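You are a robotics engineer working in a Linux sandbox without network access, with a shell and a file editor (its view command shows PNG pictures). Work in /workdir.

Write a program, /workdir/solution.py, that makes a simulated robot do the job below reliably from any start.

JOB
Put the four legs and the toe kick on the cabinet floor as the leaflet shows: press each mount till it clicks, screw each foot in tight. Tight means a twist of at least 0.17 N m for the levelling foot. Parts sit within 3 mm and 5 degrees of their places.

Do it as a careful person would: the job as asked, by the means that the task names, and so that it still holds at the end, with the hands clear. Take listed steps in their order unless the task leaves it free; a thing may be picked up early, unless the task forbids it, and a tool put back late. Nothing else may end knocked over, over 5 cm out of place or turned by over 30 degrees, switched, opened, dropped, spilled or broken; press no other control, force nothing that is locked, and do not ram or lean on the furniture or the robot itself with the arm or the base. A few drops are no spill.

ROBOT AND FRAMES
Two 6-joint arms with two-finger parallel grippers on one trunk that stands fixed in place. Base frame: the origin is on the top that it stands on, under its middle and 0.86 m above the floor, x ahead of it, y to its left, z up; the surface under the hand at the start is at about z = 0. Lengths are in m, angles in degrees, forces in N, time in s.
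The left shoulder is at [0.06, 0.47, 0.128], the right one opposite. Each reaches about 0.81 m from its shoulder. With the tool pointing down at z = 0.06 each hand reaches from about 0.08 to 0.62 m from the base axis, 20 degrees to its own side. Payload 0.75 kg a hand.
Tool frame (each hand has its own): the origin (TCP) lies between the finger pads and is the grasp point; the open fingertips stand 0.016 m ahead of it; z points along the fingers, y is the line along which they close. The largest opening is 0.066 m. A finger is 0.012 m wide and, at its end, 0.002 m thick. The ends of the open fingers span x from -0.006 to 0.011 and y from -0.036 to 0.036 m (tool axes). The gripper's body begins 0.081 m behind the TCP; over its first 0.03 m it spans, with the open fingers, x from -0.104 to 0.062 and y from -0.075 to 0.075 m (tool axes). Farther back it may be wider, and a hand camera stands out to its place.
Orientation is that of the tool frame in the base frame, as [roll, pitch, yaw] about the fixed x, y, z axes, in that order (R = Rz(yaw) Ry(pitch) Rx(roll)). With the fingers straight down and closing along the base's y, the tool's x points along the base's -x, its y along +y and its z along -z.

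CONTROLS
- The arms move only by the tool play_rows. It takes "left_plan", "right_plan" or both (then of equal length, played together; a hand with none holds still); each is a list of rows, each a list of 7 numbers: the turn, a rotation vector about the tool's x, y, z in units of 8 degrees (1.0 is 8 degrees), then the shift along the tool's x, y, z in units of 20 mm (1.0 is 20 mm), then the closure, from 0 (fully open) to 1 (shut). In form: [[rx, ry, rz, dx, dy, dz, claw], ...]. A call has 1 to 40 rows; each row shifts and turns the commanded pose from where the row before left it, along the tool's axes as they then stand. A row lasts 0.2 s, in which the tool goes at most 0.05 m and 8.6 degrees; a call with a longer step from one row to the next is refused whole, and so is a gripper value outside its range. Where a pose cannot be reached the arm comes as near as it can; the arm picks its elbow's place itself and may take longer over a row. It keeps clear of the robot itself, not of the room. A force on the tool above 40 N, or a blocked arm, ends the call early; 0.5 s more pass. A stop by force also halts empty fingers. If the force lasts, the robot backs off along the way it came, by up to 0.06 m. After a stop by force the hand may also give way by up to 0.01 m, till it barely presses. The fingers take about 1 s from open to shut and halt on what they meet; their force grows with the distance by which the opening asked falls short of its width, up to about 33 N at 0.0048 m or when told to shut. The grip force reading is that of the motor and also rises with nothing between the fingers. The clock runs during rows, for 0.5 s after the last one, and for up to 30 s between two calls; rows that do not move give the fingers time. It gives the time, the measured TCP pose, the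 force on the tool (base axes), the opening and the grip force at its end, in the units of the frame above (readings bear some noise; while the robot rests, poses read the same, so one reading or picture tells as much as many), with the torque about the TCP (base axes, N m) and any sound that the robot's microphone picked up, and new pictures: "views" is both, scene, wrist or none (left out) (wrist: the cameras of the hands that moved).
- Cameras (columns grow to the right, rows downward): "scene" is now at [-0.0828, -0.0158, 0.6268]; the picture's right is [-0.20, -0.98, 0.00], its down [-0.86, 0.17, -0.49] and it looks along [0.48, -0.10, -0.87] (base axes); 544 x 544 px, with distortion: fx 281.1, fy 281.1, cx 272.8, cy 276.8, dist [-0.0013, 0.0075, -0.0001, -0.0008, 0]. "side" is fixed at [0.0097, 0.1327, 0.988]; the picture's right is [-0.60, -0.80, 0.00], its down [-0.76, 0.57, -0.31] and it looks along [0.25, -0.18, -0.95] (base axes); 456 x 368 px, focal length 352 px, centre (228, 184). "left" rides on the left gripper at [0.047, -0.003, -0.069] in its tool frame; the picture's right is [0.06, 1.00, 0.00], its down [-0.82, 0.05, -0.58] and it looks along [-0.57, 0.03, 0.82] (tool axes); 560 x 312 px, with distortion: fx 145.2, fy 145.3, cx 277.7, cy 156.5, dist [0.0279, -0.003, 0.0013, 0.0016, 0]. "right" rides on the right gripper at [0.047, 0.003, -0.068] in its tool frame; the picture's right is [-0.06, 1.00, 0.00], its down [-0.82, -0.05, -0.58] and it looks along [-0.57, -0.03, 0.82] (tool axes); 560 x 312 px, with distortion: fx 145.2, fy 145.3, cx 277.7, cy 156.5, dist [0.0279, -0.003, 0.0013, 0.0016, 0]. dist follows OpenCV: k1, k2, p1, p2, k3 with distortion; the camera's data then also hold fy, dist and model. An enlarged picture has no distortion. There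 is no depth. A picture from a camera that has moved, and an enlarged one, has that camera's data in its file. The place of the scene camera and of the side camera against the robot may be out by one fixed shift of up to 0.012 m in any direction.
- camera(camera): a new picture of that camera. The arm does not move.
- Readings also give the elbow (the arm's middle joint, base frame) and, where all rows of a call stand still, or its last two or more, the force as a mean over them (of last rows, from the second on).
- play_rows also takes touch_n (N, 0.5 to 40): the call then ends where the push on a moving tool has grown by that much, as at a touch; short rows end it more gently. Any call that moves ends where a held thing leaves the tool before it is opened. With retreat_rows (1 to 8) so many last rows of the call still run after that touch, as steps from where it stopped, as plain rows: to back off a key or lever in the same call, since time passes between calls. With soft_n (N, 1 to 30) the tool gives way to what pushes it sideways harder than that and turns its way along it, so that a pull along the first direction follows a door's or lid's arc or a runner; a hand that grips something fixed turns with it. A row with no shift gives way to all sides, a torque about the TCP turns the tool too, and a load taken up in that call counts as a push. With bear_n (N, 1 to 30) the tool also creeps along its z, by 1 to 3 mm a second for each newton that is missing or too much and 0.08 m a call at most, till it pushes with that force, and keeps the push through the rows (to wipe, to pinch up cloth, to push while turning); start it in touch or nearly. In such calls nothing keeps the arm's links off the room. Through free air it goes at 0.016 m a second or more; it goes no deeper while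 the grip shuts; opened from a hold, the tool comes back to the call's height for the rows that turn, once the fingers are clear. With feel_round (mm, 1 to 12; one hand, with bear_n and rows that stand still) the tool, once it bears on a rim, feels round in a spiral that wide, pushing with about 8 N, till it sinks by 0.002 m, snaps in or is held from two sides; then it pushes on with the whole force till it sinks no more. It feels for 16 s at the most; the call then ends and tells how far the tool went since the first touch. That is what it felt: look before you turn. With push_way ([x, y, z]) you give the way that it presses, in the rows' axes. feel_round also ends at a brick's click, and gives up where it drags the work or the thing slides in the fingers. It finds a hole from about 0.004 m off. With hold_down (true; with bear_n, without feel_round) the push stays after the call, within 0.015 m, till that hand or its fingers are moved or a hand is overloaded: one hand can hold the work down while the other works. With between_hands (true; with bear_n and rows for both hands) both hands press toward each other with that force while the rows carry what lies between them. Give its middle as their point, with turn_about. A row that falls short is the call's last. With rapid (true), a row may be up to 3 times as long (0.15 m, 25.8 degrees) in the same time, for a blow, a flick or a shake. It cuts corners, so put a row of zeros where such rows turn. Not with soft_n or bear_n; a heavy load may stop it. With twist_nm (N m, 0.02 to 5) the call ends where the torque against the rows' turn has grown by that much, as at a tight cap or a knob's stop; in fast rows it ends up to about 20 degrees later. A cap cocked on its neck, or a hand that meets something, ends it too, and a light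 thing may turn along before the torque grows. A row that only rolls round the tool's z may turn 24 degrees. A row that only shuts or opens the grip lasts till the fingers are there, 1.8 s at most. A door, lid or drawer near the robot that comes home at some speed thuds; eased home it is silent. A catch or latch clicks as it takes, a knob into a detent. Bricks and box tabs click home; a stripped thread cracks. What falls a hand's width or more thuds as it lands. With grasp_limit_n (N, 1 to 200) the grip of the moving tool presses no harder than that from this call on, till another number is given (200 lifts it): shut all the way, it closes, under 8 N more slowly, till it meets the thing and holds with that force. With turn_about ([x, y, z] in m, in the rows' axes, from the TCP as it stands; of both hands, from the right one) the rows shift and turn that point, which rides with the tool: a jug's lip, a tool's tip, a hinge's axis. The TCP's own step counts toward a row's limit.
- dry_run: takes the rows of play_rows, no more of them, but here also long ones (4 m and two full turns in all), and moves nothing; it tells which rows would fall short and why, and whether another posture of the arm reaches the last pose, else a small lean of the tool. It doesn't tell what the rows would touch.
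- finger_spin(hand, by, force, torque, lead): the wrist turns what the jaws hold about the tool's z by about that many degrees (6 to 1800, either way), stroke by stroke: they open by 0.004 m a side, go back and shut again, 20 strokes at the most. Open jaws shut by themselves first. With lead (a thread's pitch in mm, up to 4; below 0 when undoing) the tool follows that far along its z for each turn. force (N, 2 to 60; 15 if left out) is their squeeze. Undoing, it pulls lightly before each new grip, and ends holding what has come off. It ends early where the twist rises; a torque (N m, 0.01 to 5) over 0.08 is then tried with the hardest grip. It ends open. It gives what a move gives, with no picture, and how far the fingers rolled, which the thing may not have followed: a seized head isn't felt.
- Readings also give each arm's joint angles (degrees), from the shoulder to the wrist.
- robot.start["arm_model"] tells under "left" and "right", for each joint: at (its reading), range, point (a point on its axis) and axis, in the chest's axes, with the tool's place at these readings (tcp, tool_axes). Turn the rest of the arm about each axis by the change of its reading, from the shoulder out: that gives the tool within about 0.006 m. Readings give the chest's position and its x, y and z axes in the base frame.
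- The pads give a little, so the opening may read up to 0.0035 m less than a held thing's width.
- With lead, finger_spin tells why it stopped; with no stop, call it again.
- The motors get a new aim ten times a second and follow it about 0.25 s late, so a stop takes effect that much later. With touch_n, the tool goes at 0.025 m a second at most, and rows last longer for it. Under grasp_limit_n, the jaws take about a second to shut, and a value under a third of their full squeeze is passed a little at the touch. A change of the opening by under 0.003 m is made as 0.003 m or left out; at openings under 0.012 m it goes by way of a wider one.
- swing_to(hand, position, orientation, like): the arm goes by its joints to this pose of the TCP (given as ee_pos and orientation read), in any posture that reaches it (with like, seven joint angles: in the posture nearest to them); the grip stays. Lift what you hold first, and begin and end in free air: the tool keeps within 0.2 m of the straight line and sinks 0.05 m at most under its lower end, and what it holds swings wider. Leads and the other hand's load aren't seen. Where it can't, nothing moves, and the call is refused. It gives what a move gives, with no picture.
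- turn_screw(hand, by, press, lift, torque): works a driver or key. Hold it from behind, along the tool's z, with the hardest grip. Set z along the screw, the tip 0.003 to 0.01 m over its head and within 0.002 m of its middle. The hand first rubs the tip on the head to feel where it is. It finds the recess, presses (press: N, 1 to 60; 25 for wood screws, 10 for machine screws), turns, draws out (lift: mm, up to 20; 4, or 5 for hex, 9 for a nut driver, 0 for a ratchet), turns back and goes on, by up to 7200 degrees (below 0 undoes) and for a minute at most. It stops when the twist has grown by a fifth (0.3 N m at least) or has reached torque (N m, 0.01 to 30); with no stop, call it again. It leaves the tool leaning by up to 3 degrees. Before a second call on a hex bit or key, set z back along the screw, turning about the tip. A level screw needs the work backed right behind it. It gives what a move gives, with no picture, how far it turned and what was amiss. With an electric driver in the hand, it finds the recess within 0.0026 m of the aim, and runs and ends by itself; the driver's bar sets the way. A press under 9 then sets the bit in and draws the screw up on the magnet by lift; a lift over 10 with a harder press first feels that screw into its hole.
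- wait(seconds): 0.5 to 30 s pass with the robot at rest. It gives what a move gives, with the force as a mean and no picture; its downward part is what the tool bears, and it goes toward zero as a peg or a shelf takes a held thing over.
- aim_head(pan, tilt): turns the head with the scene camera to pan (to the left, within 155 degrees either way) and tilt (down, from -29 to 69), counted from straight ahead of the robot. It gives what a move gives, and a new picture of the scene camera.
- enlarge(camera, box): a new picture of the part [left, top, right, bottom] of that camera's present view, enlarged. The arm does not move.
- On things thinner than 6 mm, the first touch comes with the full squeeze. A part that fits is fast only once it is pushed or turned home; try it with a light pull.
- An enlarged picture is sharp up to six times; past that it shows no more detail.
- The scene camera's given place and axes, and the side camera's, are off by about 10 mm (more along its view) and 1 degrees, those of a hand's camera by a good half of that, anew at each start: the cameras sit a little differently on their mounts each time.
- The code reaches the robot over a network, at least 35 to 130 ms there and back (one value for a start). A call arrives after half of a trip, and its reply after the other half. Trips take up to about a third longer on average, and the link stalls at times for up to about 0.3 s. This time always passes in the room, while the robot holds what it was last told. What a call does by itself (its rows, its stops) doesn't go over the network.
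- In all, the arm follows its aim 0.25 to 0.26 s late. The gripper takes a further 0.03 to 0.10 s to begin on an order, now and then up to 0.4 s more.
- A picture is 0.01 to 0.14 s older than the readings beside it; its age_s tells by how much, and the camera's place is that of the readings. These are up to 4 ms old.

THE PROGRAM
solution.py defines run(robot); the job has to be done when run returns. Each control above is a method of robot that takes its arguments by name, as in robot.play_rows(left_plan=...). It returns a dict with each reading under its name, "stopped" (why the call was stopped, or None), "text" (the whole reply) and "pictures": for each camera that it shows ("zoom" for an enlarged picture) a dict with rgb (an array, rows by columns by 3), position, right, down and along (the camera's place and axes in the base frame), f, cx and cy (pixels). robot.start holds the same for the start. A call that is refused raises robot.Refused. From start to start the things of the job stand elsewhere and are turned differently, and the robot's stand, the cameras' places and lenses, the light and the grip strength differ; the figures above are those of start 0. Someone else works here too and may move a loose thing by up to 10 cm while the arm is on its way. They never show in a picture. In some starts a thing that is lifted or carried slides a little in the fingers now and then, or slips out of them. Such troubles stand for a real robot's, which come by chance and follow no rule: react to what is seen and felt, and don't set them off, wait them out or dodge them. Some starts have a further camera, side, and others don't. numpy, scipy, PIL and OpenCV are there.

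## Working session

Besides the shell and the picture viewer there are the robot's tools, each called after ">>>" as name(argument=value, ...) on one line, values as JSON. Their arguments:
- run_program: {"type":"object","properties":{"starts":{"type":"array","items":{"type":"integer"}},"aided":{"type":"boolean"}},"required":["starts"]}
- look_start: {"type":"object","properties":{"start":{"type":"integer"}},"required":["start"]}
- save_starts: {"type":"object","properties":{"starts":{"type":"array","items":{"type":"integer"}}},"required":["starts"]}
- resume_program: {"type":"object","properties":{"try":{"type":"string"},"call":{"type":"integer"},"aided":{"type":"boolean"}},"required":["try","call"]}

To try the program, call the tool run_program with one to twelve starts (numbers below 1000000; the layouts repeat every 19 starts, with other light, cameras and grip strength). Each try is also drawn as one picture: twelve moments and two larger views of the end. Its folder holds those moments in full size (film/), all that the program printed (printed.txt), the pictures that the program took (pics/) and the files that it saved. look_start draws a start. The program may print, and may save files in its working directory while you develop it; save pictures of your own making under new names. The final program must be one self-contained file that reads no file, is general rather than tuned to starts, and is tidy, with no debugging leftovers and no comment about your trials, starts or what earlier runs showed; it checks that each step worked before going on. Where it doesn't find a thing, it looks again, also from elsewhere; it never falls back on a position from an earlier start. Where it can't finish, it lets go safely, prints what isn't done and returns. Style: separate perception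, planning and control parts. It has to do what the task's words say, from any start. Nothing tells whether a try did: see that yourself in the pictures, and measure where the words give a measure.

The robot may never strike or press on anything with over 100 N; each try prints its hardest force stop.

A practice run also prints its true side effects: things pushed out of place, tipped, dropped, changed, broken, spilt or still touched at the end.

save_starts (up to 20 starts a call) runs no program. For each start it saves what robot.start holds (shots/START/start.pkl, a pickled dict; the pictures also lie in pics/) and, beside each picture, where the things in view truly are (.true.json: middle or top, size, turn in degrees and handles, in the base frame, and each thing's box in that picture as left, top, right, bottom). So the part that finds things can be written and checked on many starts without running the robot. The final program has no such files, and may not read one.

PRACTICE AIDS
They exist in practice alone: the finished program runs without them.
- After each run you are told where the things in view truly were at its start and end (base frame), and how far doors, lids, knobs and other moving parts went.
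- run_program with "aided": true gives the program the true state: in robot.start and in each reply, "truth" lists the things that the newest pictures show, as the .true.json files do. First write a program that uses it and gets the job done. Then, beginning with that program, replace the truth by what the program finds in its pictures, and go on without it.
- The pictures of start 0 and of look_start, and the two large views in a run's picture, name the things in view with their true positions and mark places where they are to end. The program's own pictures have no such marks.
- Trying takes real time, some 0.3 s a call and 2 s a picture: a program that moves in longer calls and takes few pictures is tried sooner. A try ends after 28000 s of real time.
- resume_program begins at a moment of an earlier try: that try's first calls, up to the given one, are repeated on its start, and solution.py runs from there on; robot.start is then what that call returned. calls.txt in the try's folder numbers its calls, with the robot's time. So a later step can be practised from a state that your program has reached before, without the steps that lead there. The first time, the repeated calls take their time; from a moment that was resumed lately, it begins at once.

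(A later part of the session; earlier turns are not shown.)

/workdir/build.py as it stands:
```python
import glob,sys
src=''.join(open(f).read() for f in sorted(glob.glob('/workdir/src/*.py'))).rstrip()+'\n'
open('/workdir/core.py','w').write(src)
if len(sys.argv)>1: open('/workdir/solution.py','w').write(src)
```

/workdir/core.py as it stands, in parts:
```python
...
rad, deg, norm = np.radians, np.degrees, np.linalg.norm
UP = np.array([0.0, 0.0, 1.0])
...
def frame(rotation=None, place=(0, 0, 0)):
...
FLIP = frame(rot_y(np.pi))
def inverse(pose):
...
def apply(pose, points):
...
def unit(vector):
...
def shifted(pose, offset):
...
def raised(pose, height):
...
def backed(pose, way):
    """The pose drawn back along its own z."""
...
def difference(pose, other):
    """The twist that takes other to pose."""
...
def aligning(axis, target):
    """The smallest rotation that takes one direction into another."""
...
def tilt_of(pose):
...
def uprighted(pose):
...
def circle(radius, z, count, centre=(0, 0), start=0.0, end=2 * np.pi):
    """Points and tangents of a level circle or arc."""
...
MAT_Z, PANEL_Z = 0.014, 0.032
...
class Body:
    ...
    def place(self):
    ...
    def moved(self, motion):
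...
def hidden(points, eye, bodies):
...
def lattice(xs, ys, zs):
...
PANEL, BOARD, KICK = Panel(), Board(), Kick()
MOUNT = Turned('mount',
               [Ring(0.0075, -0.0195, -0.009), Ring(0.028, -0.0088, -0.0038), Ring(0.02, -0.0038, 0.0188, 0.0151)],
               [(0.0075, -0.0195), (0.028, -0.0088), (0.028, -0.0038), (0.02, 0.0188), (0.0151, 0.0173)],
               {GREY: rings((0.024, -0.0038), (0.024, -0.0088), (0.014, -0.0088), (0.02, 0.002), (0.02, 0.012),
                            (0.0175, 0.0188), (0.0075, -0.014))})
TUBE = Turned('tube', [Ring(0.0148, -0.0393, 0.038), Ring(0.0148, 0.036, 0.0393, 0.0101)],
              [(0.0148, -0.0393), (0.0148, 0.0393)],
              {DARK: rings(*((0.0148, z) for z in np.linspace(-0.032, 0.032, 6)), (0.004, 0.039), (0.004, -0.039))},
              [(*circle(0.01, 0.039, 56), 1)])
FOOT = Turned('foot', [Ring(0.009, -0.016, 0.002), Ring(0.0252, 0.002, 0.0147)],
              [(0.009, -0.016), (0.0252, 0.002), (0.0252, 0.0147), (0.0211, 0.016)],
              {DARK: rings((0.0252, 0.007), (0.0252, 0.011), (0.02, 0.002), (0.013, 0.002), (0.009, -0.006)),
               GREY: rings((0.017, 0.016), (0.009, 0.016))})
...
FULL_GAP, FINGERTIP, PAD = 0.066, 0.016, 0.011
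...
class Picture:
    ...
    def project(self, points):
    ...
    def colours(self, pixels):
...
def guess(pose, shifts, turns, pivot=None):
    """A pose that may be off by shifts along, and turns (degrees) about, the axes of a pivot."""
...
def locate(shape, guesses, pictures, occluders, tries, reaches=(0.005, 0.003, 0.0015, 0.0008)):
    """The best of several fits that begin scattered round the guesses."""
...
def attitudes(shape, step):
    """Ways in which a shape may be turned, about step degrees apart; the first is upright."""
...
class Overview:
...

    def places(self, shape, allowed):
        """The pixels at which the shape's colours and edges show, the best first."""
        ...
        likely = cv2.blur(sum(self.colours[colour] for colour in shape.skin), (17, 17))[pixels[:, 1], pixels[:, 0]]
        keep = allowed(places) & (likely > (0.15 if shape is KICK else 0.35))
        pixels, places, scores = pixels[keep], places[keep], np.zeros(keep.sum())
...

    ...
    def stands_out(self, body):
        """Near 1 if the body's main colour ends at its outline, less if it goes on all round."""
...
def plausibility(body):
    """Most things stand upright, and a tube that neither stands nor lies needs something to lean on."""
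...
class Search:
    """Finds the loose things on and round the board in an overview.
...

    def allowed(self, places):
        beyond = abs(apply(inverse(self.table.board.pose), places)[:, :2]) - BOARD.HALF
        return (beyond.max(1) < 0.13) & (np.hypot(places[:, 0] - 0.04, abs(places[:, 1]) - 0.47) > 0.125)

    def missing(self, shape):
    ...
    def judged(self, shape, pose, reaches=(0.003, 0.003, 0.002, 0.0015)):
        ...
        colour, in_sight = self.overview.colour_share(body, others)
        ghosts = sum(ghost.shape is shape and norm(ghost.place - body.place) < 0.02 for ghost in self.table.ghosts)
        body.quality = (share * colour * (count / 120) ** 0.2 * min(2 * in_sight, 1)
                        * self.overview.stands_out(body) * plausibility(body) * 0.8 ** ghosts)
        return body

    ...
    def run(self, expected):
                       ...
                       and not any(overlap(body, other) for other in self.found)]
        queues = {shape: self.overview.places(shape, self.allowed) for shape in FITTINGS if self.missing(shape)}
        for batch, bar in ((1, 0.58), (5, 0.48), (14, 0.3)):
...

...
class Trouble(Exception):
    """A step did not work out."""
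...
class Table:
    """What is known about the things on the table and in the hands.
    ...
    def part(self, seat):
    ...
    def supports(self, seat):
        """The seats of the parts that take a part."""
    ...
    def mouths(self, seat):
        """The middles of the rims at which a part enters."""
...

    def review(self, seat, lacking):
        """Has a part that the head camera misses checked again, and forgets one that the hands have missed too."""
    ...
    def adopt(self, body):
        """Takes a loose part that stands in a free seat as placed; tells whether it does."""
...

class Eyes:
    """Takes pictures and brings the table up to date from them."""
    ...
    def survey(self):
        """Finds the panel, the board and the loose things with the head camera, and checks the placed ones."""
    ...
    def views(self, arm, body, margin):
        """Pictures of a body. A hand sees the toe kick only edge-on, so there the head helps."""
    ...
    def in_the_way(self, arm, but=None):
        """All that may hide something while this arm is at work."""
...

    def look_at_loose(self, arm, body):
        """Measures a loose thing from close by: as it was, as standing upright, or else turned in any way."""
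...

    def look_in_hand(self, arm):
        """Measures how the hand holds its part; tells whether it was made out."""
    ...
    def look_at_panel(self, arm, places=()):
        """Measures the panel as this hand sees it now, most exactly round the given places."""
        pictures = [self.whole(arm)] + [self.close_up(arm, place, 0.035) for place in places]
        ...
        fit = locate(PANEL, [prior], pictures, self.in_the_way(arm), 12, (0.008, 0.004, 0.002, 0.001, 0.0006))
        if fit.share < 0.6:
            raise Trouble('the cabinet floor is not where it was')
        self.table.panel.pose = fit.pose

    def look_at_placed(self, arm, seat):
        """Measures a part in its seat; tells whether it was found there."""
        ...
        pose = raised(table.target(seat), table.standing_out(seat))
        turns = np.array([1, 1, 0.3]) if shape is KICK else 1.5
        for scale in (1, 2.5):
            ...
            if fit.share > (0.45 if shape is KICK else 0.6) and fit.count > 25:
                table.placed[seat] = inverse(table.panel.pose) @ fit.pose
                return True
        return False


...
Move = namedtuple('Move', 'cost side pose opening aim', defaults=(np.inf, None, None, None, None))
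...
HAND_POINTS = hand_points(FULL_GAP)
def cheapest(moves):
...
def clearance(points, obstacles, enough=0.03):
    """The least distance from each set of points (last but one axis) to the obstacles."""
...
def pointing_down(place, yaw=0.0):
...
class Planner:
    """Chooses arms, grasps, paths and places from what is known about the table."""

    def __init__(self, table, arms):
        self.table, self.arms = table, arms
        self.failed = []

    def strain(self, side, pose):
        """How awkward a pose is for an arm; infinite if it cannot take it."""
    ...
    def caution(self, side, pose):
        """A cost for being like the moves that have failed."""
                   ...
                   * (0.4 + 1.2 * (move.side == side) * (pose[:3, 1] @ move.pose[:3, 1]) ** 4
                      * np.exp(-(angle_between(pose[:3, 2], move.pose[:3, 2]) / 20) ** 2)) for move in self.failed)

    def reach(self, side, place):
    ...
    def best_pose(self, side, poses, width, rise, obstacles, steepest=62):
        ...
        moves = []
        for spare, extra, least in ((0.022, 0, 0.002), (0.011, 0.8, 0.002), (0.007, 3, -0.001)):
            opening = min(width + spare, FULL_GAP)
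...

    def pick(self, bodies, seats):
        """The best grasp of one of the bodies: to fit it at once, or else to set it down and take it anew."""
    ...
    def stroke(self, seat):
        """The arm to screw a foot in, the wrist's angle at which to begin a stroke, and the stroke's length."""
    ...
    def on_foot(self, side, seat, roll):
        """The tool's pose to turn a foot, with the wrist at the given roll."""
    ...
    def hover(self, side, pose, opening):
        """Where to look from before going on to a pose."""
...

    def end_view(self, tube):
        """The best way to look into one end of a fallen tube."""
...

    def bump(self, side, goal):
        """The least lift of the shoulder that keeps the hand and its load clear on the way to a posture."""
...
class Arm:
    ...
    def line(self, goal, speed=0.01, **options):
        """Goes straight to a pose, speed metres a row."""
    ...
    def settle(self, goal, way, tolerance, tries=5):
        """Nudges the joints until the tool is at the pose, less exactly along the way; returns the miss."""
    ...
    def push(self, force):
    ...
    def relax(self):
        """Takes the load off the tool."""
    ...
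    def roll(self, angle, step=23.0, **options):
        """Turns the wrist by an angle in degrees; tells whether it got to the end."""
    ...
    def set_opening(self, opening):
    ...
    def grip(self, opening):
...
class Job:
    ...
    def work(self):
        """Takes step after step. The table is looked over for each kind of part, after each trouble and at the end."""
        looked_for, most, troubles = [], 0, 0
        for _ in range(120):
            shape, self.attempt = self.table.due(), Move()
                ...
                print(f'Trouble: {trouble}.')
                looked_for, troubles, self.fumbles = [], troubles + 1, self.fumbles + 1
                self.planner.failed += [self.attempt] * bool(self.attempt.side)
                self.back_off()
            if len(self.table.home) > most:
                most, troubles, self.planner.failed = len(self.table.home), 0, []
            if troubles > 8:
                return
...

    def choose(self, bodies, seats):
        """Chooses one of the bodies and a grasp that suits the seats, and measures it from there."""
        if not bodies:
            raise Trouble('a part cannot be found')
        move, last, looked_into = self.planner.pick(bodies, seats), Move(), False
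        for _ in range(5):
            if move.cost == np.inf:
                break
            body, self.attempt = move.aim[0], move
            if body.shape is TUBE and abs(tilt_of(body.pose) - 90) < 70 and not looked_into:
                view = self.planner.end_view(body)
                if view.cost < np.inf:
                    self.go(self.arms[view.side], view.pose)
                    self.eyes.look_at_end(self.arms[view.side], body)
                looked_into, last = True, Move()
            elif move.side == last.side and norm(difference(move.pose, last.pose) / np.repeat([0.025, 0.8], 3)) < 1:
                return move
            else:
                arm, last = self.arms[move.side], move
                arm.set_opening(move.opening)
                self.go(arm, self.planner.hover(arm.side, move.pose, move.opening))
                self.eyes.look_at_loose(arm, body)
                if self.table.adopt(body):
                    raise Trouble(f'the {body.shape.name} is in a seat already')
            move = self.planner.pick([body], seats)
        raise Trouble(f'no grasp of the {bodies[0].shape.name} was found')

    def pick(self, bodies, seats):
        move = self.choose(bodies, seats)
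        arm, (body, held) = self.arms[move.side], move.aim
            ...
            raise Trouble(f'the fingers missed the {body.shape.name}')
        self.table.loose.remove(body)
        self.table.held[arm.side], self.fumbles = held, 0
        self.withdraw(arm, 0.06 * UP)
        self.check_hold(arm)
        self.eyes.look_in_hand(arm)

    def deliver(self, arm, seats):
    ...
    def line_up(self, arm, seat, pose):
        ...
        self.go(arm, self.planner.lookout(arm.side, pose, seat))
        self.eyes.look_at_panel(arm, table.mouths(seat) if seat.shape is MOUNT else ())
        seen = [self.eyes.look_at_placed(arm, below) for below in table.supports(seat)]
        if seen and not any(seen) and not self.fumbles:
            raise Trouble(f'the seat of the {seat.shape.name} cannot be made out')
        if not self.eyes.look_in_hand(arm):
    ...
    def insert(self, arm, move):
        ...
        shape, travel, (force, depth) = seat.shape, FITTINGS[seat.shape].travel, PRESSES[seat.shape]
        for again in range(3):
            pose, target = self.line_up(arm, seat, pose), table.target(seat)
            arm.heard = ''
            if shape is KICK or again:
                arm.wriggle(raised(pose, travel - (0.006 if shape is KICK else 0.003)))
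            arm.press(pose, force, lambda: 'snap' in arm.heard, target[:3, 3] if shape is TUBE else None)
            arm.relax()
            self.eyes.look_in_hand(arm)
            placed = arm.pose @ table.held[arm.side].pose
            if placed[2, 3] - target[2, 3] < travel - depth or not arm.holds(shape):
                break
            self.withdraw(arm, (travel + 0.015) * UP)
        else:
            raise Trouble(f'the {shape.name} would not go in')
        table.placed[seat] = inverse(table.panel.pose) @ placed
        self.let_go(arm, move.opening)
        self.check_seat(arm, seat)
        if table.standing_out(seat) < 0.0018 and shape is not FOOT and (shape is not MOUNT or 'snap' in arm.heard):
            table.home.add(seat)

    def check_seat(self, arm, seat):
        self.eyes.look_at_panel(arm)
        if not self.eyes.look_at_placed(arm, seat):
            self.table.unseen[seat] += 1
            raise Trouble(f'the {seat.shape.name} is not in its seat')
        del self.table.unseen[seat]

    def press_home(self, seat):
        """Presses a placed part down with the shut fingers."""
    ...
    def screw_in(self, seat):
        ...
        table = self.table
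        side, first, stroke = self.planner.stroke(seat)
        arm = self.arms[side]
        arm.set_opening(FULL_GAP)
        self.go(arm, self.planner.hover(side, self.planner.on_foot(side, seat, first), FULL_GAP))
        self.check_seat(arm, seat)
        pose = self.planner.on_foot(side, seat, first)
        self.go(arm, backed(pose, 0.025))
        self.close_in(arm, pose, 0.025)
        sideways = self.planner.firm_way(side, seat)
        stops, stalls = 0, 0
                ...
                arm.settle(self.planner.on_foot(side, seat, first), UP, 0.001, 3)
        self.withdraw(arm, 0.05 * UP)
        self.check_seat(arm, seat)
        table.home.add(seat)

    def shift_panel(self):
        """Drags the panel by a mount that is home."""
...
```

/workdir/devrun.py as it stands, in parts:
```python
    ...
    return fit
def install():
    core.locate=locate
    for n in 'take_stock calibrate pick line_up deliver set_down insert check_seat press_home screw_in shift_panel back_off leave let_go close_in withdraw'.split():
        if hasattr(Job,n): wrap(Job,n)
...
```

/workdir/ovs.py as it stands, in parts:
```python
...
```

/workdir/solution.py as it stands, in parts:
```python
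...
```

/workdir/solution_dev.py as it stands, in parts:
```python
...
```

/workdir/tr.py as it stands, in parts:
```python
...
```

View /workdir/view/a.png

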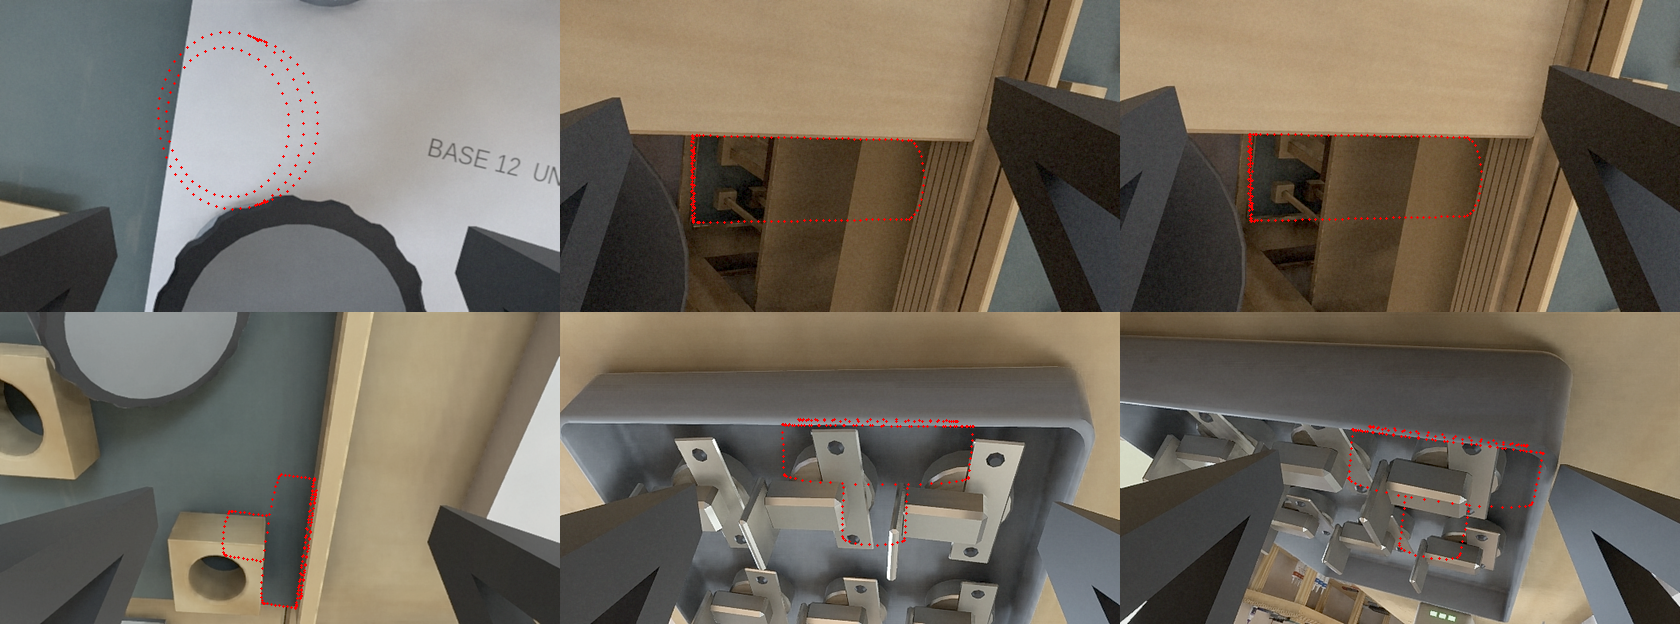

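```bash
cd /workdir; for k in 3 5 10 4; do echo == $k; grep -v '  \. [lr] ' runs/031_start$k/log.txt | awk '/TROUBLE/ && !p {print b3; print b2; print b1; print} {p=/TROUBLE/; b3=b2; b2=b1; b1=$0}' | sed 's/  */ /g' | cut -c1-190; done
```

```text
== 3
 769 965.2 insert right Move(2.9 right [322.2 -41.1 129.1]/53°/151 66 foot0) 
 769 965.2 line_up right foot0 [322.2 -41.1 129.1]/53°/151 
 771 971.1 LOC at_panel panel share 0.00/0 at [281.8 53.5 32. ] tilt 0.0 d [0. 0. 0.] 0.0° cpu 0.0 TRUE [291. 59. 23.] tilt 0 yaw -90.0 err [-9.2 -5.5 0. ]
 771 971.1 !! TROUBLE the cabinet floor is not where it was
 803 1004.9 LOC at_panel panel share 0.91/27 at [282.5 54.1 32.1] tilt 0.0 d [0.4 0.3 0.1] 0.0° cpu 0.0 TRUE [291. 59. 23.] tilt 0 yaw -90.0 err [-8.5 -4.9 0.1]
 804 1004.9 LOC at_placed foot share 0.58/57 at [330.3 -43.7 123.7] tilt 0.8 d [-0.6 -0.3 -3.4] 0.8° cpu 0.3 TRUE [337. -41. 123.] tilt 0 yaw -169.0 err [-6.7 -2.7 0.7]
 804 1004.9 LOC at_placed foot share 0.57/56 at [330.4 -43.6 123.6] tilt 0.9 d [-0.4 -0.2 -3.5] 0.9° cpu 0.2 TRUE [337. -41. 123.] tilt 0 yaw -169.0 err [-6.6 -2.6 0.6]
 804 1004.9 !! TROUBLE the foot is not in its seat
== 5
 430 478.7 LOC from_head panel share 0.88/124 at [223.7 29.9 31.5] tilt 0.1 d [ 0.2 -0.2 -0.2] 0.0° cpu 0.1 TRUE [228. 22. 23.] tilt 0 yaw 81.0 err [-4.3 7.9 -0.5]
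 430 478.7 LOC at_placed tube share 0.33/0 at [163.9 -60.3 76.8] tilt 0.4 d [0.2 0.4 0. ] 0.3° cpu 0.3 TRUE [167. -69. 78.] tilt 0 yaw -51.0 err [-3.1 8.7 -1.2]
 430 478.7 LOC at_placed tube share 0.33/0 at [163.8 -60.5 76.8] tilt 0.4 d [0.1 0.2 0. ] 0.4° cpu 0.2 TRUE [167. -69. 78.] tilt 0 yaw -51.0 err [-3.2 8.5 -1.2]
 430 478.7 !! TROUBLE the seat of the toe kick cannot be made out
== 10
 456 541.0 LOC from_head panel share 1.00/139 at [275.9 60.2 31.6] tilt 0.0 d [ 0.4 0.4 -0.6] 0.0° cpu 0.0 TRUE [272. 60. 23.] tilt 0 yaw 90.0 err [ 3.9 0.2 -0.4]
 456 541.0 LOC at_placed tube share 0.65/3 at [229.3 -39.5 78.6] tilt 0.8 d [-1.2 -0. -0.2] 0.8° cpu 0.3 TRUE [227. -40. 78.] tilt 0 yaw -131.0 err [2.3 0.5 0.6]
 456 541.0 LOC at_placed tube share 0.58/7 at [232.2 -39.6 78.9] tilt 2.6 d [ 1.6 -0.1 0.1] 2.6° cpu 0.3 TRUE [227. -40. 78.] tilt 0 yaw -131.0 err [5.2 0.4 0.9]
 456 541.0 !! TROUBLE the seat of the toe kick cannot be made out
== 4
 791 962.8 plan pick Move(9.7 left [453.8 330.1 34.3]/27°/110 57 [foot@[465. 324. 18.]/48° foot@[-5. 0. 20.]/149°]) cpu 1.9
 793 973.3 LOC at_loose foot share 0.86/92 at [464.7 325.9 16.2] tilt 49.0 d [-0.1 1.5 -1.4] 1.2° cpu 0.1 TRUE [464. 330. 17.] tilt 50 yaw 124.0 err [ 0.7 -4.1 -0.8]
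 793 973.3 plan pick Move(inf None None None None) cpu 2.9
 793 973.3 !! TROUBLE no grasp of the foot was found
```

```bash
cd /workdir; export OMP_NUM_THREADS=1; cat ed.py; cat > e1.py <<'EOF'
from ed import *
# ---- finding
sub('50','''    def allowed(self, places):
        beyond = abs(apply(inverse(self.table.board.pose), places)[:, :2]) - BOARD.HALF
        return (beyond.max(1) < 0.13) & (np.hypot(places[:, 0] - 0.04, abs(places[:, 1]) - 0.47) > 0.125)
''','''    def odds(self, places):
        """How likely a part is to lie at each place: on or near the board, and not on the robot."""
        beyond = (abs(apply(inverse(self.table.board.pose), places)[..., :2]) - BOARD.HALF).max(-1)
        x, y = places[..., 0], places[..., 1]
        possible = (beyond < 0.13) & (np.hypot(x - 0.04, abs(y) - 0.47) > 0.125) & (np.hypot(x - 0.02, y) > 0.07)
        return possible * np.minimum(1, 1.2 - 4 * beyond)
''')
sub('50','self.overview.places(shape, self.allowed)','self.overview.places(shape, self.odds)')
sub('50','def places(self, shape, allowed):','def places(self, shape, odds):')
sub('50','keep = allowed(places) & (','keep = (odds(places) > 0) & (')
sub('50','''        ghosts = sum(ghost.shape is shape and norm(ghost.place - body.place) < 0.02 for ghost in self.table.ghosts)
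        body.quality = (share * colour * (count / 120) ** 0.2 * min(2 * in_sight, 1)
                        * self.overview.stands_out(body) * plausibility(body) * 0.8 ** ghosts)
''','''        body.quality = (share * colour * (count / 120) ** 0.2 * min(2 * in_sight, 1) * self.overview.stands_out(body)
                        * plausibility(body) * self.odds(body.place) * 0.85 ** self.table.misses(body))
''')
# ---- eyes
sub('55','''    def review(self''','''    def askew(self, seat):
        """Whether a placed part leans or stands beside its place."""
        pose = self.placed[seat]
        return norm(pose[:2, 3] - PANEL.HOLES[seat.hole][:2]) > 0.0022 or tilt_of(pose) > 2.5

    def misses(self, body):
        """How often a hand has looked for such a part at this place in vain."""
        return sum(ghost.shape is body.shape and norm(ghost.place - body.place) < 0.03 for ghost in self.ghosts)

    def dismiss(self, body):
        self.loose.remove(body)
        self.ghosts.append(body)
        raise Trouble(f'the {body.shape.name} is not where it seemed to be')

    def review(self''')
between('55','    def look_at_loose(','    def look_in_hand(','''    def inspect(self, arm, body):
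        """Measures a round part whose attitude is in doubt, and its place along the head's line of sight."""
        shape, pictures = body.shape, self.views(arm, body, 0.025)
        sight = unit(body.place - self.head.eye)
        poses = [shifted(body.pose, way * sight) for way in (0, -0.012, 0.012, -0.024, 0.024)]
        poses += [pose @ FLIP for pose in poses if shape is TUBE]
        poses += [frame(turn, body.place + way * sight) for turn in attitudes(shape, 45) for way in (0, 0.018)]
        fit = hunt(shape, poses, pictures, self.in_the_way(arm, body) + [self.table.board])
        if fit.share < 0.68 or norm(np.cross(fit.pose[:3, 3] - body.place, sight)) > 0.02:
            self.table.dismiss(body)
        body.pose = bore_up(fit.pose, pictures[0]) if shape is TUBE else fit.pose

    def look_at_loose(self, arm, body):
        """Measures a loose thing from close by, as standing upright if it can be."""
        pictures, others = self.views(arm, body, 0.02), self.in_the_way(arm, body) + [self.table.board]
        priors = [guess(uprighted(body.pose), [0.005, 0.005, 0.0012], [0.6, 0.6, 1.5]), guess(body.pose, 0.006, 9)]
        fits = []
        for prior in priors[:1] if body.shape is KICK else priors[int(tilt_of(body.pose) > 7):]:
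            fits.append(locate(body.shape, [prior], pictures, others, 25))
            if fits[-1].share > 0.72:
                break
        fit = max(fits, key=lambda fit: fit.share)
        if fit.share < (0.45 if body.shape is KICK else 0.62):
            self.table.dismiss(body)
        body.pose = fit.pose

''')
sub('55','''class Eyes:''','''def bore_up(pose, picture):
    """A tube's pose with z toward its bored end, told by how dark the middle of the nearer end is."""
    facing = pose if pose[:3, 2] @ (picture.eye - pose[:3, 3]) > 0 else pose @ FLIP
    inner, outer = (np.median(picture.colours(picture.project(apply(facing, circle(r, TUBE.half, 24)[0]))[None]))
                    for r in (0.005, 0.0125))
    return facing if inner < 0.75 * outer else facing @ FLIP


class Eyes:''')
sub('55','''        """Measures the panel as this hand sees it now, most exactly round the given places."""''',
'''        """Measures the panel as this hand sees it now, most exactly round the given places; tells whether it could."""''')
sub('55','''        if fit.share < 0.6:
            raise Trouble('the cabinet floor is not where it was')
        self.table.panel.pose = fit.pose
''','''        if fit.share > 0.6:
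            self.table.panel.pose = fit.pose
        return fit.share > 0.6
''')
between('55','''        turns = np.array([1, 1, 0.3]) if shape is KICK''','''                table.placed[seat] = inverse(table.panel.pose) @ fit.pose
                return True
        return False
''','''        turns, base = np.array([1, 1, 0.3]) if shape is KICK else 1.5, frame(None, [*pose[:2, 3], PANEL_Z + 0.012])
        for scale, enough in ((1, 0.66), (2.5, 0.52)):
            prior = guess(pose, [0.0015, 0.0015, 0.001 if seat in table.home else 0.003 * scale], turns * scale, base)
            fit = locate(shape, [prior], pictures, others, 20, self.FINE)
            if fit.share > (0.45 if shape is KICK else enough) and fit.count > 25:
''')
# ---- planning
between('60','    def end_view(','    def bump(','''    def end_view(self, body):
        """The best way to look at one end of a round part from above."""
        moves, others = [], [other for other in self.table.everything if other is not body]
        for side, arm in self.arms.items():
            for end, out, yaw in lattice([1, -1], [0.75, 0.3, -0.1], rad(np.arange(0, 360, 30))):
                way = end * body.axis
                face, sight = body.place + body.shape.half * way, unit(UP + out * unit(way * [1, 1, 0]))
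                turn = pointing_down([0, 0, 0], yaw)[:3, :3]
                turn = aligning(turn @ unit(np.array([-0.55, 0, 1])), -sight) @ turn
                pose = frame(turn, face + 0.19 * sight - turn @ arm.model.camera[:3, 3])
                if (way @ sight > 0.45 and tilt_of(pose) > 135 and not hidden(face[None], face + 0.19 * sight, others)
                        and clearance(apply(pose, HAND_POINTS), others) > 0.012):
                    moves.append(Move(self.strain(side, pose) + self.caution(side, pose)
                                      + 2 * abs(way @ sight - 0.85), side, pose))
        return cheapest(moves)

''')
sub('60','''        self.failed = []

    def strain''','''        self.failed = []

    def strain''')
sub('60','''    """Chooses arms, grasps, paths and places from what is known about the table."""
''','''    """Chooses arms, grasps, paths and places from what is known about the table.

    It shuns moves like those that have failed, and with each failure accepts a little less room for the fingers."""
''')
sub('60','''(0.007, 3, -0.001)):''','''(0.007, 3, -0.001 * min(1 + len(self.failed), 4))):''')
sub('60','''/ 20) ** 2)) for move in self.failed)''','''/ 20) ** 2))
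                   for move in self.failed if move.side)''')
# ---- job
sub('80','''                self.planner.failed += [self.attempt] * bool(self.attempt.side)
''','''                self.planner.failed.append(self.attempt)
''')
sub('80','''        looked_for, most, troubles = [], 0, 0
''','''        looked_for, most = [], 0
''')
sub('80','''looked_for, troubles, self.fumbles = [], troubles + 1, self.fumbles + 1''','''looked_for, self.fumbles = [], self.fumbles + 1''')
sub('80','''                most, troubles, self.planner.failed = len(self.table.home), 0, []
            if troubles > 8:''','''                most, self.planner.failed = len(self.table.home), []
            if len(self.planner.failed) > 10:''')
between('80','    def choose(','    def pick(','''    def choose(self, bodies, seats):
        """Chooses one of the bodies and a grasp that suits the seats, and measures it from there."""
        if not bodies:
            raise Trouble('a part cannot be found')
        move, last = self.planner.pick(bodies, seats), Move()
        body = move.aim[0] if move.cost < np.inf else bodies[self.fumbles % len(bodies)]
        if body.shape is not KICK and (move.cost == np.inf or tilt_of(body.pose) > 13 or self.table.misses(body)):
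            view = self.attempt = self.planner.end_view(body)
            if view.cost == np.inf:
                self.table.dismiss(body)
            self.go(self.arms[view.side], view.pose)
            self.eyes.inspect(self.arms[view.side], body)
            move = self.planner.pick([body], seats)
        for _ in range(5):
            if self.table.adopt(body):
                raise Trouble(f'the {body.shape.name} is in a seat already')
            if move.cost == np.inf:
                break
            self.attempt = move
            if move.side == last.side and norm(difference(move.pose, last.pose) / np.repeat([0.025, 0.8], 3)) < 1:
                return move
            arm, last = self.arms[move.side], move
            arm.set_opening(move.opening)
            self.go(arm, self.planner.hover(arm.side, move.pose, move.opening))
            self.eyes.look_at_loose(arm, body)
            move = self.planner.pick([body], seats)
        raise Trouble(f'no grasp of the {body.shape.name} was found')

''')
sub('80','''        self.table.loose.remove(body)
        self.table.held[arm.side], self.fumbles = held, 0
        self.withdraw(arm, 0.06 * UP)
        self.check_hold(arm)
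        self.eyes.look_in_hand(arm)
''','''        if not self.work_loose(arm, held.moved(arm.pose)):
            arm.relax()
            arm.grip(move.opening)
            raise Trouble(f'the {body.shape.name} sticks')
        self.table.loose.remove(body)
        self.table.held[arm.side], self.fumbles = held, 0
        self.withdraw(arm, 0.04 * UP)
        self.check_hold(arm)
        self.eyes.look_in_hand(arm)

    def work_loose(self, arm, body):
        """Lifts a gripped part a little; tells whether it came. One that leans in its holder is set upright first."""
        start = arm.pose
        if 2 < tilt_of(body.pose) < 13:
            stem = apply(body.pose, -0.008 * UP)
            start = frame(aligning(body.axis, UP), stem + 0.002 * UP) @ shifted(start, -stem)
            arm.line(start)
        for lift in (arm.line, arm.wriggle):
            lift(raised(start, 0.02))
            if arm.pose[2, 3] > start[2, 3] + 0.01:
                return True
            arm.line(start)
        return False
''')
sub('80','''        self.eyes.look_at_panel(arm, table.mouths(seat) if seat.shape is MOUNT else ())
        seen = [self.eyes.look_at_placed(arm, below) for below in table.supports(seat)]
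        if seen and not any(seen) and not self.fumbles:
''','''        seen = [self.eyes.look_at_panel(arm, table.mouths(seat) if seat.shape is MOUNT else ())]
        seen += [self.eyes.look_at_placed(arm, below) for below in table.supports(seat)]
        if not (any(seen) if seat.shape is KICK or self.fumbles else seen[-1]):
''')
between('80','''        side, first, stroke = self.planner.stroke(seat)''','''        sideways = self''','''        side, first, stroke = self.planner.stroke(seat)
        arm = self.arms[side]
        arm.set_opening(FULL_GAP)
        self.go(arm, self.planner.hover(side, self.planner.on_foot(side, seat, first), FULL_GAP))
        self.check_seat(arm, seat)
        self.reach_foot(arm, seat, first)
''')
sub('80','''        self.withdraw(arm, 0.05 * UP)
        self.check_seat(arm, seat)
        table.home.add(seat)

''','''        for again in range(3):
            if again:
                self.straighten(arm, seat, first)
            self.withdraw(arm, 0.05 * UP)
            self.check_seat(arm, seat)
            if not table.askew(seat):
                table.home.add(seat)
                return
        raise Trouble('the leg stands askew')

    def reach_foot(self, arm, seat, roll):
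        pose = self.planner.on_foot(arm.side, seat, roll)
        self.go(arm, backed(pose, 0.025))
        self.close_in(arm, pose, 0.025)

    def straighten(self, arm, seat, roll):
        """Takes a leg by its foot, brings it over its hole and presses it down with a little turn."""
        table = self.table
        self.reach_foot(arm, seat, roll)
        arm.grip(0)
        beside = (apply(table.panel.pose, PANEL.HOLES[seat.hole]) - table.part(seat).place) * [1, 1, 0]
        arm.settle(shifted(arm.pose, beside), UP, 0.0007)
        arm.push(-22 * UP)
        arm.roll(30, 11, twist_nm=TIGHT)
        arm.relax()
        arm.grip(FULL_GAP)

''')
EOF
python e1.py && python build.py && sed -i "s/'take_stock calibrate pick line_up/'take_stock calibrate pick straighten work_loose line_up/" devrun.py && python - <<'EOF'
import re
s=open('/workdir/devrun.py').read()
s=s.replace("def install():\n    core.locate=locate\n","""_hunt=core.hunt
def hunt(shape,poses,pictures,occluders):
    t=time.process_time(); fit=_hunt(shape,poses,pictures,occluders); pose=fit.pose
    log('  HUNT',shape.name,'share %.2f/%d'%fit[1:],'at',mm(pose[:3,3]),'tilt %.1f'%tilt_of(pose),'d',mm(pose[:3,3]-poses[0][:3,3]),'cpu %.1f'%(time.process_time()-t),truth_of(shape,pose))
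    dump(dict(shape=shape,guesses=poses,pictures=pictures,who='hunt',occluders=list(occluders),pose=pose,share=fit.share,truth=S.truth),'ov/%04d_%s.pkl'%(S.n,shape.name)); return fit
def install():
    core.locate=locate; core.hunt=hunt
""")
open('/workdir/devrun.py','w').write(s)
EOF
grep -n 'def look_at_placed' -A16 src/55_eyes.py; grep -n 'def screw_in' -A22 src/80_job.py; grep -n "HOLES" src/20_shapes.py; grep -n "allowed" *.py src/*.py | grep -v core.py
```

```text
def sub(f,a,b):
    import glob
    f=glob.glob('/workdir/src/%s*'%f)[0] if len(f)==2 else f
    s=open(f).read(); assert s.count(a)==1,(f,a,s.count(a)); open(f,'w').write(s.replace(a,b))
def between(f,a,b,new):
    import glob
    f=glob.glob('/workdir/src/%s*'%f)[0] if len(f)==2 else f
    s=open(f).read(); assert s.count(a)==1,(a,s.count(a)); i=s.index(a); j=s.index(b,i+1) if b else len(s); open(f,'w').write(s[:i]+new+s[j:])
288:    def look_at_placed(self, arm, seat):
289-        """Measures a part in its seat; tells whether it was found there."""
290-        table, shape = self.table, seat.shape
291-        body = table.part(seat)
292-        pictures, others = self.views(arm, body, 0.008), self.in_the_way(arm, body)
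293-        pose = raised(table.target(seat), table.standing_out(seat))
294-        turns, base = np.array([1, 1, 0.3]) if shape is KICK else 1.5, frame(None, [*pose[:2, 3], PANEL_Z + 0.012])
295-        for scale, enough in ((1, 0.66), (2.5, 0.52)):
296-            prior = guess(pose, [0.0015, 0.0015, 0.001 if seat in table.home else 0.003 * scale], turns * scale, base)
297-            fit = locate(shape, [prior], pictures, others, 20, self.FINE)
298-            if fit.share > (0.45 if shape is KICK else enough) and fit.count > 25:
299-                table.placed[seat] = inverse(table.panel.pose) @ fit.pose
300-                return True
301-        return False
302-
303-
310:    def screw_in(self, seat):
311-        """Turns a foot, stroke by stroke, until it is down and has twice withstood the twist.
312-
313-        A push down, and at the end a little sideways, keeps the tube from turning along."""
314-        table = self.table
315-        side, first, stroke = self.planner.stroke(seat)
316-        arm = self.arms[side]
317-        arm.set_opening(FULL_GAP)
318-        self.go(arm, self.planner.hover(side, self.planner.on_foot(side, seat, first), FULL_GAP))
319-        self.check_seat(arm, seat)
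320-        self.reach_foot(arm, seat, first)
321-        sideways = self.planner.firm_way(side, seat)
322-        stops, stalls = 0, 0
323-        while stops < 2:
324-            height = table.standing_out(seat)
325-            last = height < 0.0032 or stalls > 0
326-            turn = min(stroke, 45 if stops else max(0, height) / PITCH * 360 + 100)
327-            arm.grip(0)
328-            if not arm.holds(FOOT) or stalls > 8:
329-                arm.grip(FULL_GAP)
330-                raise Trouble('the foot does not get tight')
331-            arm.push(last * min(5 + 1.3 * stalls, 9) * sideways - (22 if last else 16) * UP)
332-            stopped = not arm.roll(turn, 11 if last else 20, twist_nm=TIGHT)
149:    HOLES = np.array([[0.1, 0.045, 0], [-0.1, 0.045, 0], [0.1, -0.08, 0], [-0.1, -0.08, 0]])
154:        lines += [(*circle(0.008, 0, 20, hole[:2]), 1) for hole in self.HOLES]
e1.py:3:sub('50','''    def allowed(self, places):
e1.py:13:sub('50','self.overview.places(shape, self.allowed)','self.overview.places(shape, self.odds)')
e1.py:14:sub('50','def places(self, shape, allowed):','def places(self, shape, odds):')
e1.py:15:sub('50','keep = allowed(places) & (','keep = (odds(places) > 0) & (')
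t16.py:8:        pl=O.places(TUBE,S.allowed); px=min(pl,key=lambda q:norm(q*2-[u,v])); print([i for i,q in enumerate(pl) if q is px],px*2,u,v)
```

```bash
cd /workdir
git status 2>/dev/null | head -1; ls -la core.py solution.py; grep -c "def work_loose\|def straighten\|def inspect\|def hunt" core.py
```

```text
-rw-r--r-- 1 agent agent 111848 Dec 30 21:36 core.py
-rw-r--r-- 1 agent agent    118 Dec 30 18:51 solution.py
4
```

```bash
cd /workdir; export OMP_NUM_THREADS=1; python - <<'EOF'
from ed import *
sub('80','''        self.check_seat(arm, seat)
        self.reach_foot(arm, seat, first)
        sideways''','''        self.check_seat(arm, seat)
        if table.askew(seat):
            self.straighten(arm, seat, first)
        self.reach_foot(arm, seat, first)
        sideways''')
sub('80','''        for again in range(3):
            if again:
                self.straighten(arm, seat, first)
            self.withdraw(arm, 0.05 * UP)
            self.check_seat(arm, seat)
            if not table.askew(seat):
                table.home.add(seat)
                return
        raise Trouble('the leg stands askew')
''','''        self.withdraw(arm, 0.05 * UP)
        self.check_seat(arm, seat)
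        for _ in range(2):
            if table.askew(seat):
                self.straighten(arm, seat, first)
        if table.askew(seat):
            raise Trouble('the leg stands askew')
        table.home.add(seat)
''')
sub('80','''        arm.roll(30, 11, twist_nm=TIGHT)
        arm.relax()
        arm.grip(FULL_GAP)
''','''        arm.roll(30, 11, twist_nm=TIGHT)
        self.let_go(arm, FULL_GAP)
        self.check_seat(arm, seat)
''')
EOF
python build.py; cat all8.sh; sh all8.sh 2>&1 | cut -c1-170 | tail -24
# distribution of askew measure at check_seat in 031
cat > t22.py <<'EOF'
import re,glob,numpy as np,devrun
from devrun import *
out=[]
for d in sorted(glob.glob('runs/031*')):
    f=sorted(glob.glob(d+'/ov/*survey.pkl'))[-1]; t=load(f)['table']
    out+=[(norm(p[:2,3]-PANEL.HOLES[s.hole][:2])*1000,tilt_of(p)) for s,p in t.placed.items() if s.shape is FOOT]
print(np.sort(np.array(out)[:,0]),np.sort(np.array(out)[:,1]))
EOF
python t22.py
```

```text
export OMP_NUM_THREADS=1; python build.py && (python t8.py 0 1 2 3 4 5 6 7 8 > a1.txt & python t8.py 9 10 11 12 13 14 15 16 17 18 > a2.txt; wait; cat a1.txt a2.txt)
1 t 11.1 13 minq 0.60 panel share 0.97
2 t 11.7 13 minq 0.60 panel share 0.97
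3 t 12.4 13 minq 0.50 panel share 0.97
4 t 10.4 13 minq 0.55 panel share 0.97
5 t 9.2 13 minq 0.61 panel share 0.96
6 t 27.8 13 minq 0.40 panel share 0.98
     foot q 0.40 [0.506, -0.282, 0.017] 50 [-14.   5.  13.] dtilt 2
7 t 14.1 13 minq 0.62 panel share 0.93
8 t 14.7 13 minq 0.51 panel share 0.97
9 t 14.5 13 minq 0.50 panel share 0.98
     tube q 0.50 [0.584, 0.24, 0.042] 41 [-13.  -3.   9.] dtilt 8
10 t 16.7 13 minq 0.48 panel share 0.96
     foot q 0.48 [0.569, 0.312, 0.023] 72 [-3. -4.  5.] dtilt -3
11 t 11.0 13 minq 0.59 panel share 0.97
12 t 15.4 13 minq 0.57 panel share 0.98
     foot q 0.57 [0.512, -0.252, 0.022] 67 [-7.  1.  7.] dtilt -3
13 t 13.9 13 minq 0.37 panel share 0.97
     foot q 0.37 [0.419, 0.207, 0.032] 0 [ 1. -0. -1.] dtilt 9
14 t 11.0 13 minq 0.57 panel share 0.97
15 t 13.8 13 minq 0.51 panel share 0.98
16 t 13.9 13 minq 0.49 panel share 0.98
     mount q 0.59 [0.22, 0.36, 0.024] 38 [-3. -5.  6.] dtilt -7
17 t 14.6 13 minq 0.56 panel share 0.96
18 t 10.6 13 minq 0.58 panel share 0.97
[0.1 0.1 0.2 0.2 0.2 0.3 0.3 0.3 0.4 0.5 0.5 0.5 0.5 0.5 0.5 0.5 0.6 0.6 0.7 0.7 0.8 0.8 0.9 1.1 1.1 1.1 1.1 1.4 1.5 1.5 1.7 2.  2.2 2.3 2.6 2.8 3. ] [0.1 0.1 0.1 0.1 0.1 0.1 0.2 0.2 0.2 0.2 0.2 0.2 0.2 0.2 0.2 0.2 0.2 0.2 0.3 0.3 0.3 0.3 0.3 0.4 0.4 0.4 0.5 0.6 0.7 0.8 1.1 1.1 1.5 1.7 1.8 1.9 2. ]
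```

```bash
cd /workdir; for k in 3 4 5 8 10 12 13 17; do grep -v '  \. [lr] ' runs/031_start$k/log.txt | awk -v k=$k '/check_seat.*foot/ {c=$0; getline a; getline b; getline n; if (n ~ /== STEP foot|take_stock/) print k, c, "|", a, "|", b}' | sed 's/  */ /g; s/cpu [0-9.]*//g; s/LOC at_panel panel share//; s/LOC at_placed foot share//; s/check_seat//' | python -c "
import sys,re
import numpy as np
for l in sys.stdin:
    p=l.split('|'); e=[np.array(re.findall(r'err \[(.*?)\]',x)[0].split(),float) for x in p[1:3]]
    if float(re.findall(r'at \[(.*?)\]',p[2])[0].split()[2])<118: print(p[0].split()[0],p[0].split()[1],*p[0].split()[3:],p[1].split()[2],p[2].split()[2],'tilt',re.findall(r'tilt (\S+)',p[2]),'foot-panel err',(e[1]-e[0]).round(1))
"; done
```

```text
3 554 left foot1 0.99/68 0.73/86 tilt ['0.2', '0'] foot-panel err [-2.6  0.6 -0.2]
3 662 left foot3 0.97/35 0.72/84 tilt ['0.5', '0'] foot-panel err [-2.1 -1.9  0. ]
3 755 right foot2 0.98/41 0.72/84 tilt ['0.7', '1'] foot-panel err [ 1.3 -1.5 -0.5]
3 890 right foot0 0.93/80 0.74/87 tilt ['0.3', '0'] foot-panel err [ 1.8  1.7 -0.3]
4 585 right foot0 0.91/99 0.81/95 tilt ['0.1', '0'] foot-panel err [ 0.   0.7 -0.3]
4 682 right foot2 1.00/41 0.76/89 tilt ['0.3', '0'] foot-panel err [0.8 0.8 0.1]
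4 789 left foot3 0.97/33 0.78/91 tilt ['0.1', '0'] foot-panel err [-1.5 -0.1 -0.3]
4 930 left foot1 1.00/62 0.78/90 tilt ['0.4', '0'] foot-panel err [-1.   0.  -0.2]
5 579 left foot2 1.00/27 0.72/83 tilt ['1.1', '2'] foot-panel err [-1.1 -0.9  0.5]
5 699 left foot0 0.98/50 0.75/87 tilt ['1.6', '2'] foot-panel err [-1.2 -0.4 -1.2]
5 807 right foot3 0.92/37 0.72/84 tilt ['0.3', '0'] foot-panel err [-1.1  1.4 -0.2]
5 916 right foot1 1.00/27 0.74/87 tilt ['0.8', '0'] foot-panel err [-0.3  1.1 -0.1]
8 548 right foot2 0.95/38 0.73/85 tilt ['1.1', '1'] foot-panel err [ 1.3 -1.2 -0.3]
8 646 left foot1 1.00/62 0.76/87 tilt ['0.3', '0'] foot-panel err [-1.4  0.9 -0.4]
8 745 right foot0 1.00/90 0.71/83 tilt ['0.2', '0'] foot-panel err [0.8 1.2 0.1]
8 862 left foot3 0.98/33 0.75/87 tilt ['0.1', '0'] foot-panel err [-1.3 -1.1 -0.4]
10 612 left foot2 1.00/27 0.74/85 tilt ['1.7', '2'] foot-panel err [ 0.5 -1.1 -1.3]
10 756 right foot3 0.94/47 0.71/83 tilt ['0.2', '0'] foot-panel err [-1.   0.6  0. ]
10 875 right foot1 0.92/21 0.70/83 tilt ['0.2', '0'] foot-panel err [-0.2  1.   0.5]
10 1079 left foot0 0.98/48 0.74/87 tilt ['0.3', '0'] foot-panel err [1.2 0.3 0.1]
12 560 right foot0 0.93/100 0.73/86 tilt ['1.7', '2'] foot-panel err [ 0.1  1.2 -1. ]
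12 651 left foot3 1.00/32 0.80/91 tilt ['0.6', '1'] foot-panel err [ 0.1 -0.4 -0.6]
12 750 left foot1 1.00/62 0.79/91 tilt ['0.2', '0'] foot-panel err [-0.6  0.2  0.4]
12 880 right foot2 1.00/43 0.71/83 tilt ['0.2', '0'] foot-panel err [0.8 0.1 0.2]
13 598 right foot0 0.86/74 0.77/89 tilt ['1.9', '2'] foot-panel err [ 0.9  1.2 -1.5]
13 703 left foot1 1.00/61 0.82/94 tilt ['2.0', '2'] foot-panel err [-1.1  0.9 -0.7]
13 822 left foot3 1.00/32 0.75/87 tilt ['0.1', '0'] foot-panel err [-0.4 -0.2 -0.4]
13 965 right foot2 1.00/40 0.76/89 tilt ['0.2', '0'] foot-panel err [1.4 0.2 0.1]
17 662 right foot0 0.89/101 0.72/84 tilt ['0.5', '0'] foot-panel err [-1.5  1.   0.3]
17 777 left foot3 1.00/32 0.75/87 tilt ['0.1', '0'] foot-panel err [-0.4 -0.4 -0.4]
17 901 right foot2 1.00/45 0.69/81 tilt ['0.2', '0'] foot-panel err [-1.5  0.6 -1.2]
17 1016 left foot1 1.00/61 0.79/91 tilt ['0.4', '0'] foot-panel err [ 0.5  0.2 -0.2]
```

```bash
cd /workdir; export OMP_NUM_THREADS=1; python - <<'EOF'
from ed import *
between('55','    def askew(','    def misses(','''    def lean(self, seat):
        """The angle by which a placed part leans."""
        return tilt_of(self.placed[seat])

''')
sub('80','''        if table.askew(seat):
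            self.straighten(arm, seat, first)
        self.reach_foot''','''        if table.lean(seat) > 2.5:
            self.straighten(arm, seat, first)
        self.reach_foot''')
sub('80','''            if table.askew(seat):
                self.straighten(arm, seat, first)
        if table.askew(seat):
            raise Trouble('the leg stands askew')
''','''            if table.lean(seat) > 1.4:
                self.straighten(arm, seat, first)
        if table.lean(seat) > 2:
            raise Trouble('the leg leans')
''')
between('80','''        """Takes a leg by its foot''','''        arm.push(-22 * UP)''','''        """Takes a leaning leg by its foot, sets it upright and presses it down with a little turn."""
        self.reach_foot(arm, seat, roll)
        arm.grip(0)
        arm.settle(shifted(arm.pose, 0.07 * (UP - self.table.part(seat).axis)), UP, 0.0007)
''')
EOF
python build.py; cp solution_dev.py solution.py; cp -r src src_032
```

```text
(no output)
```

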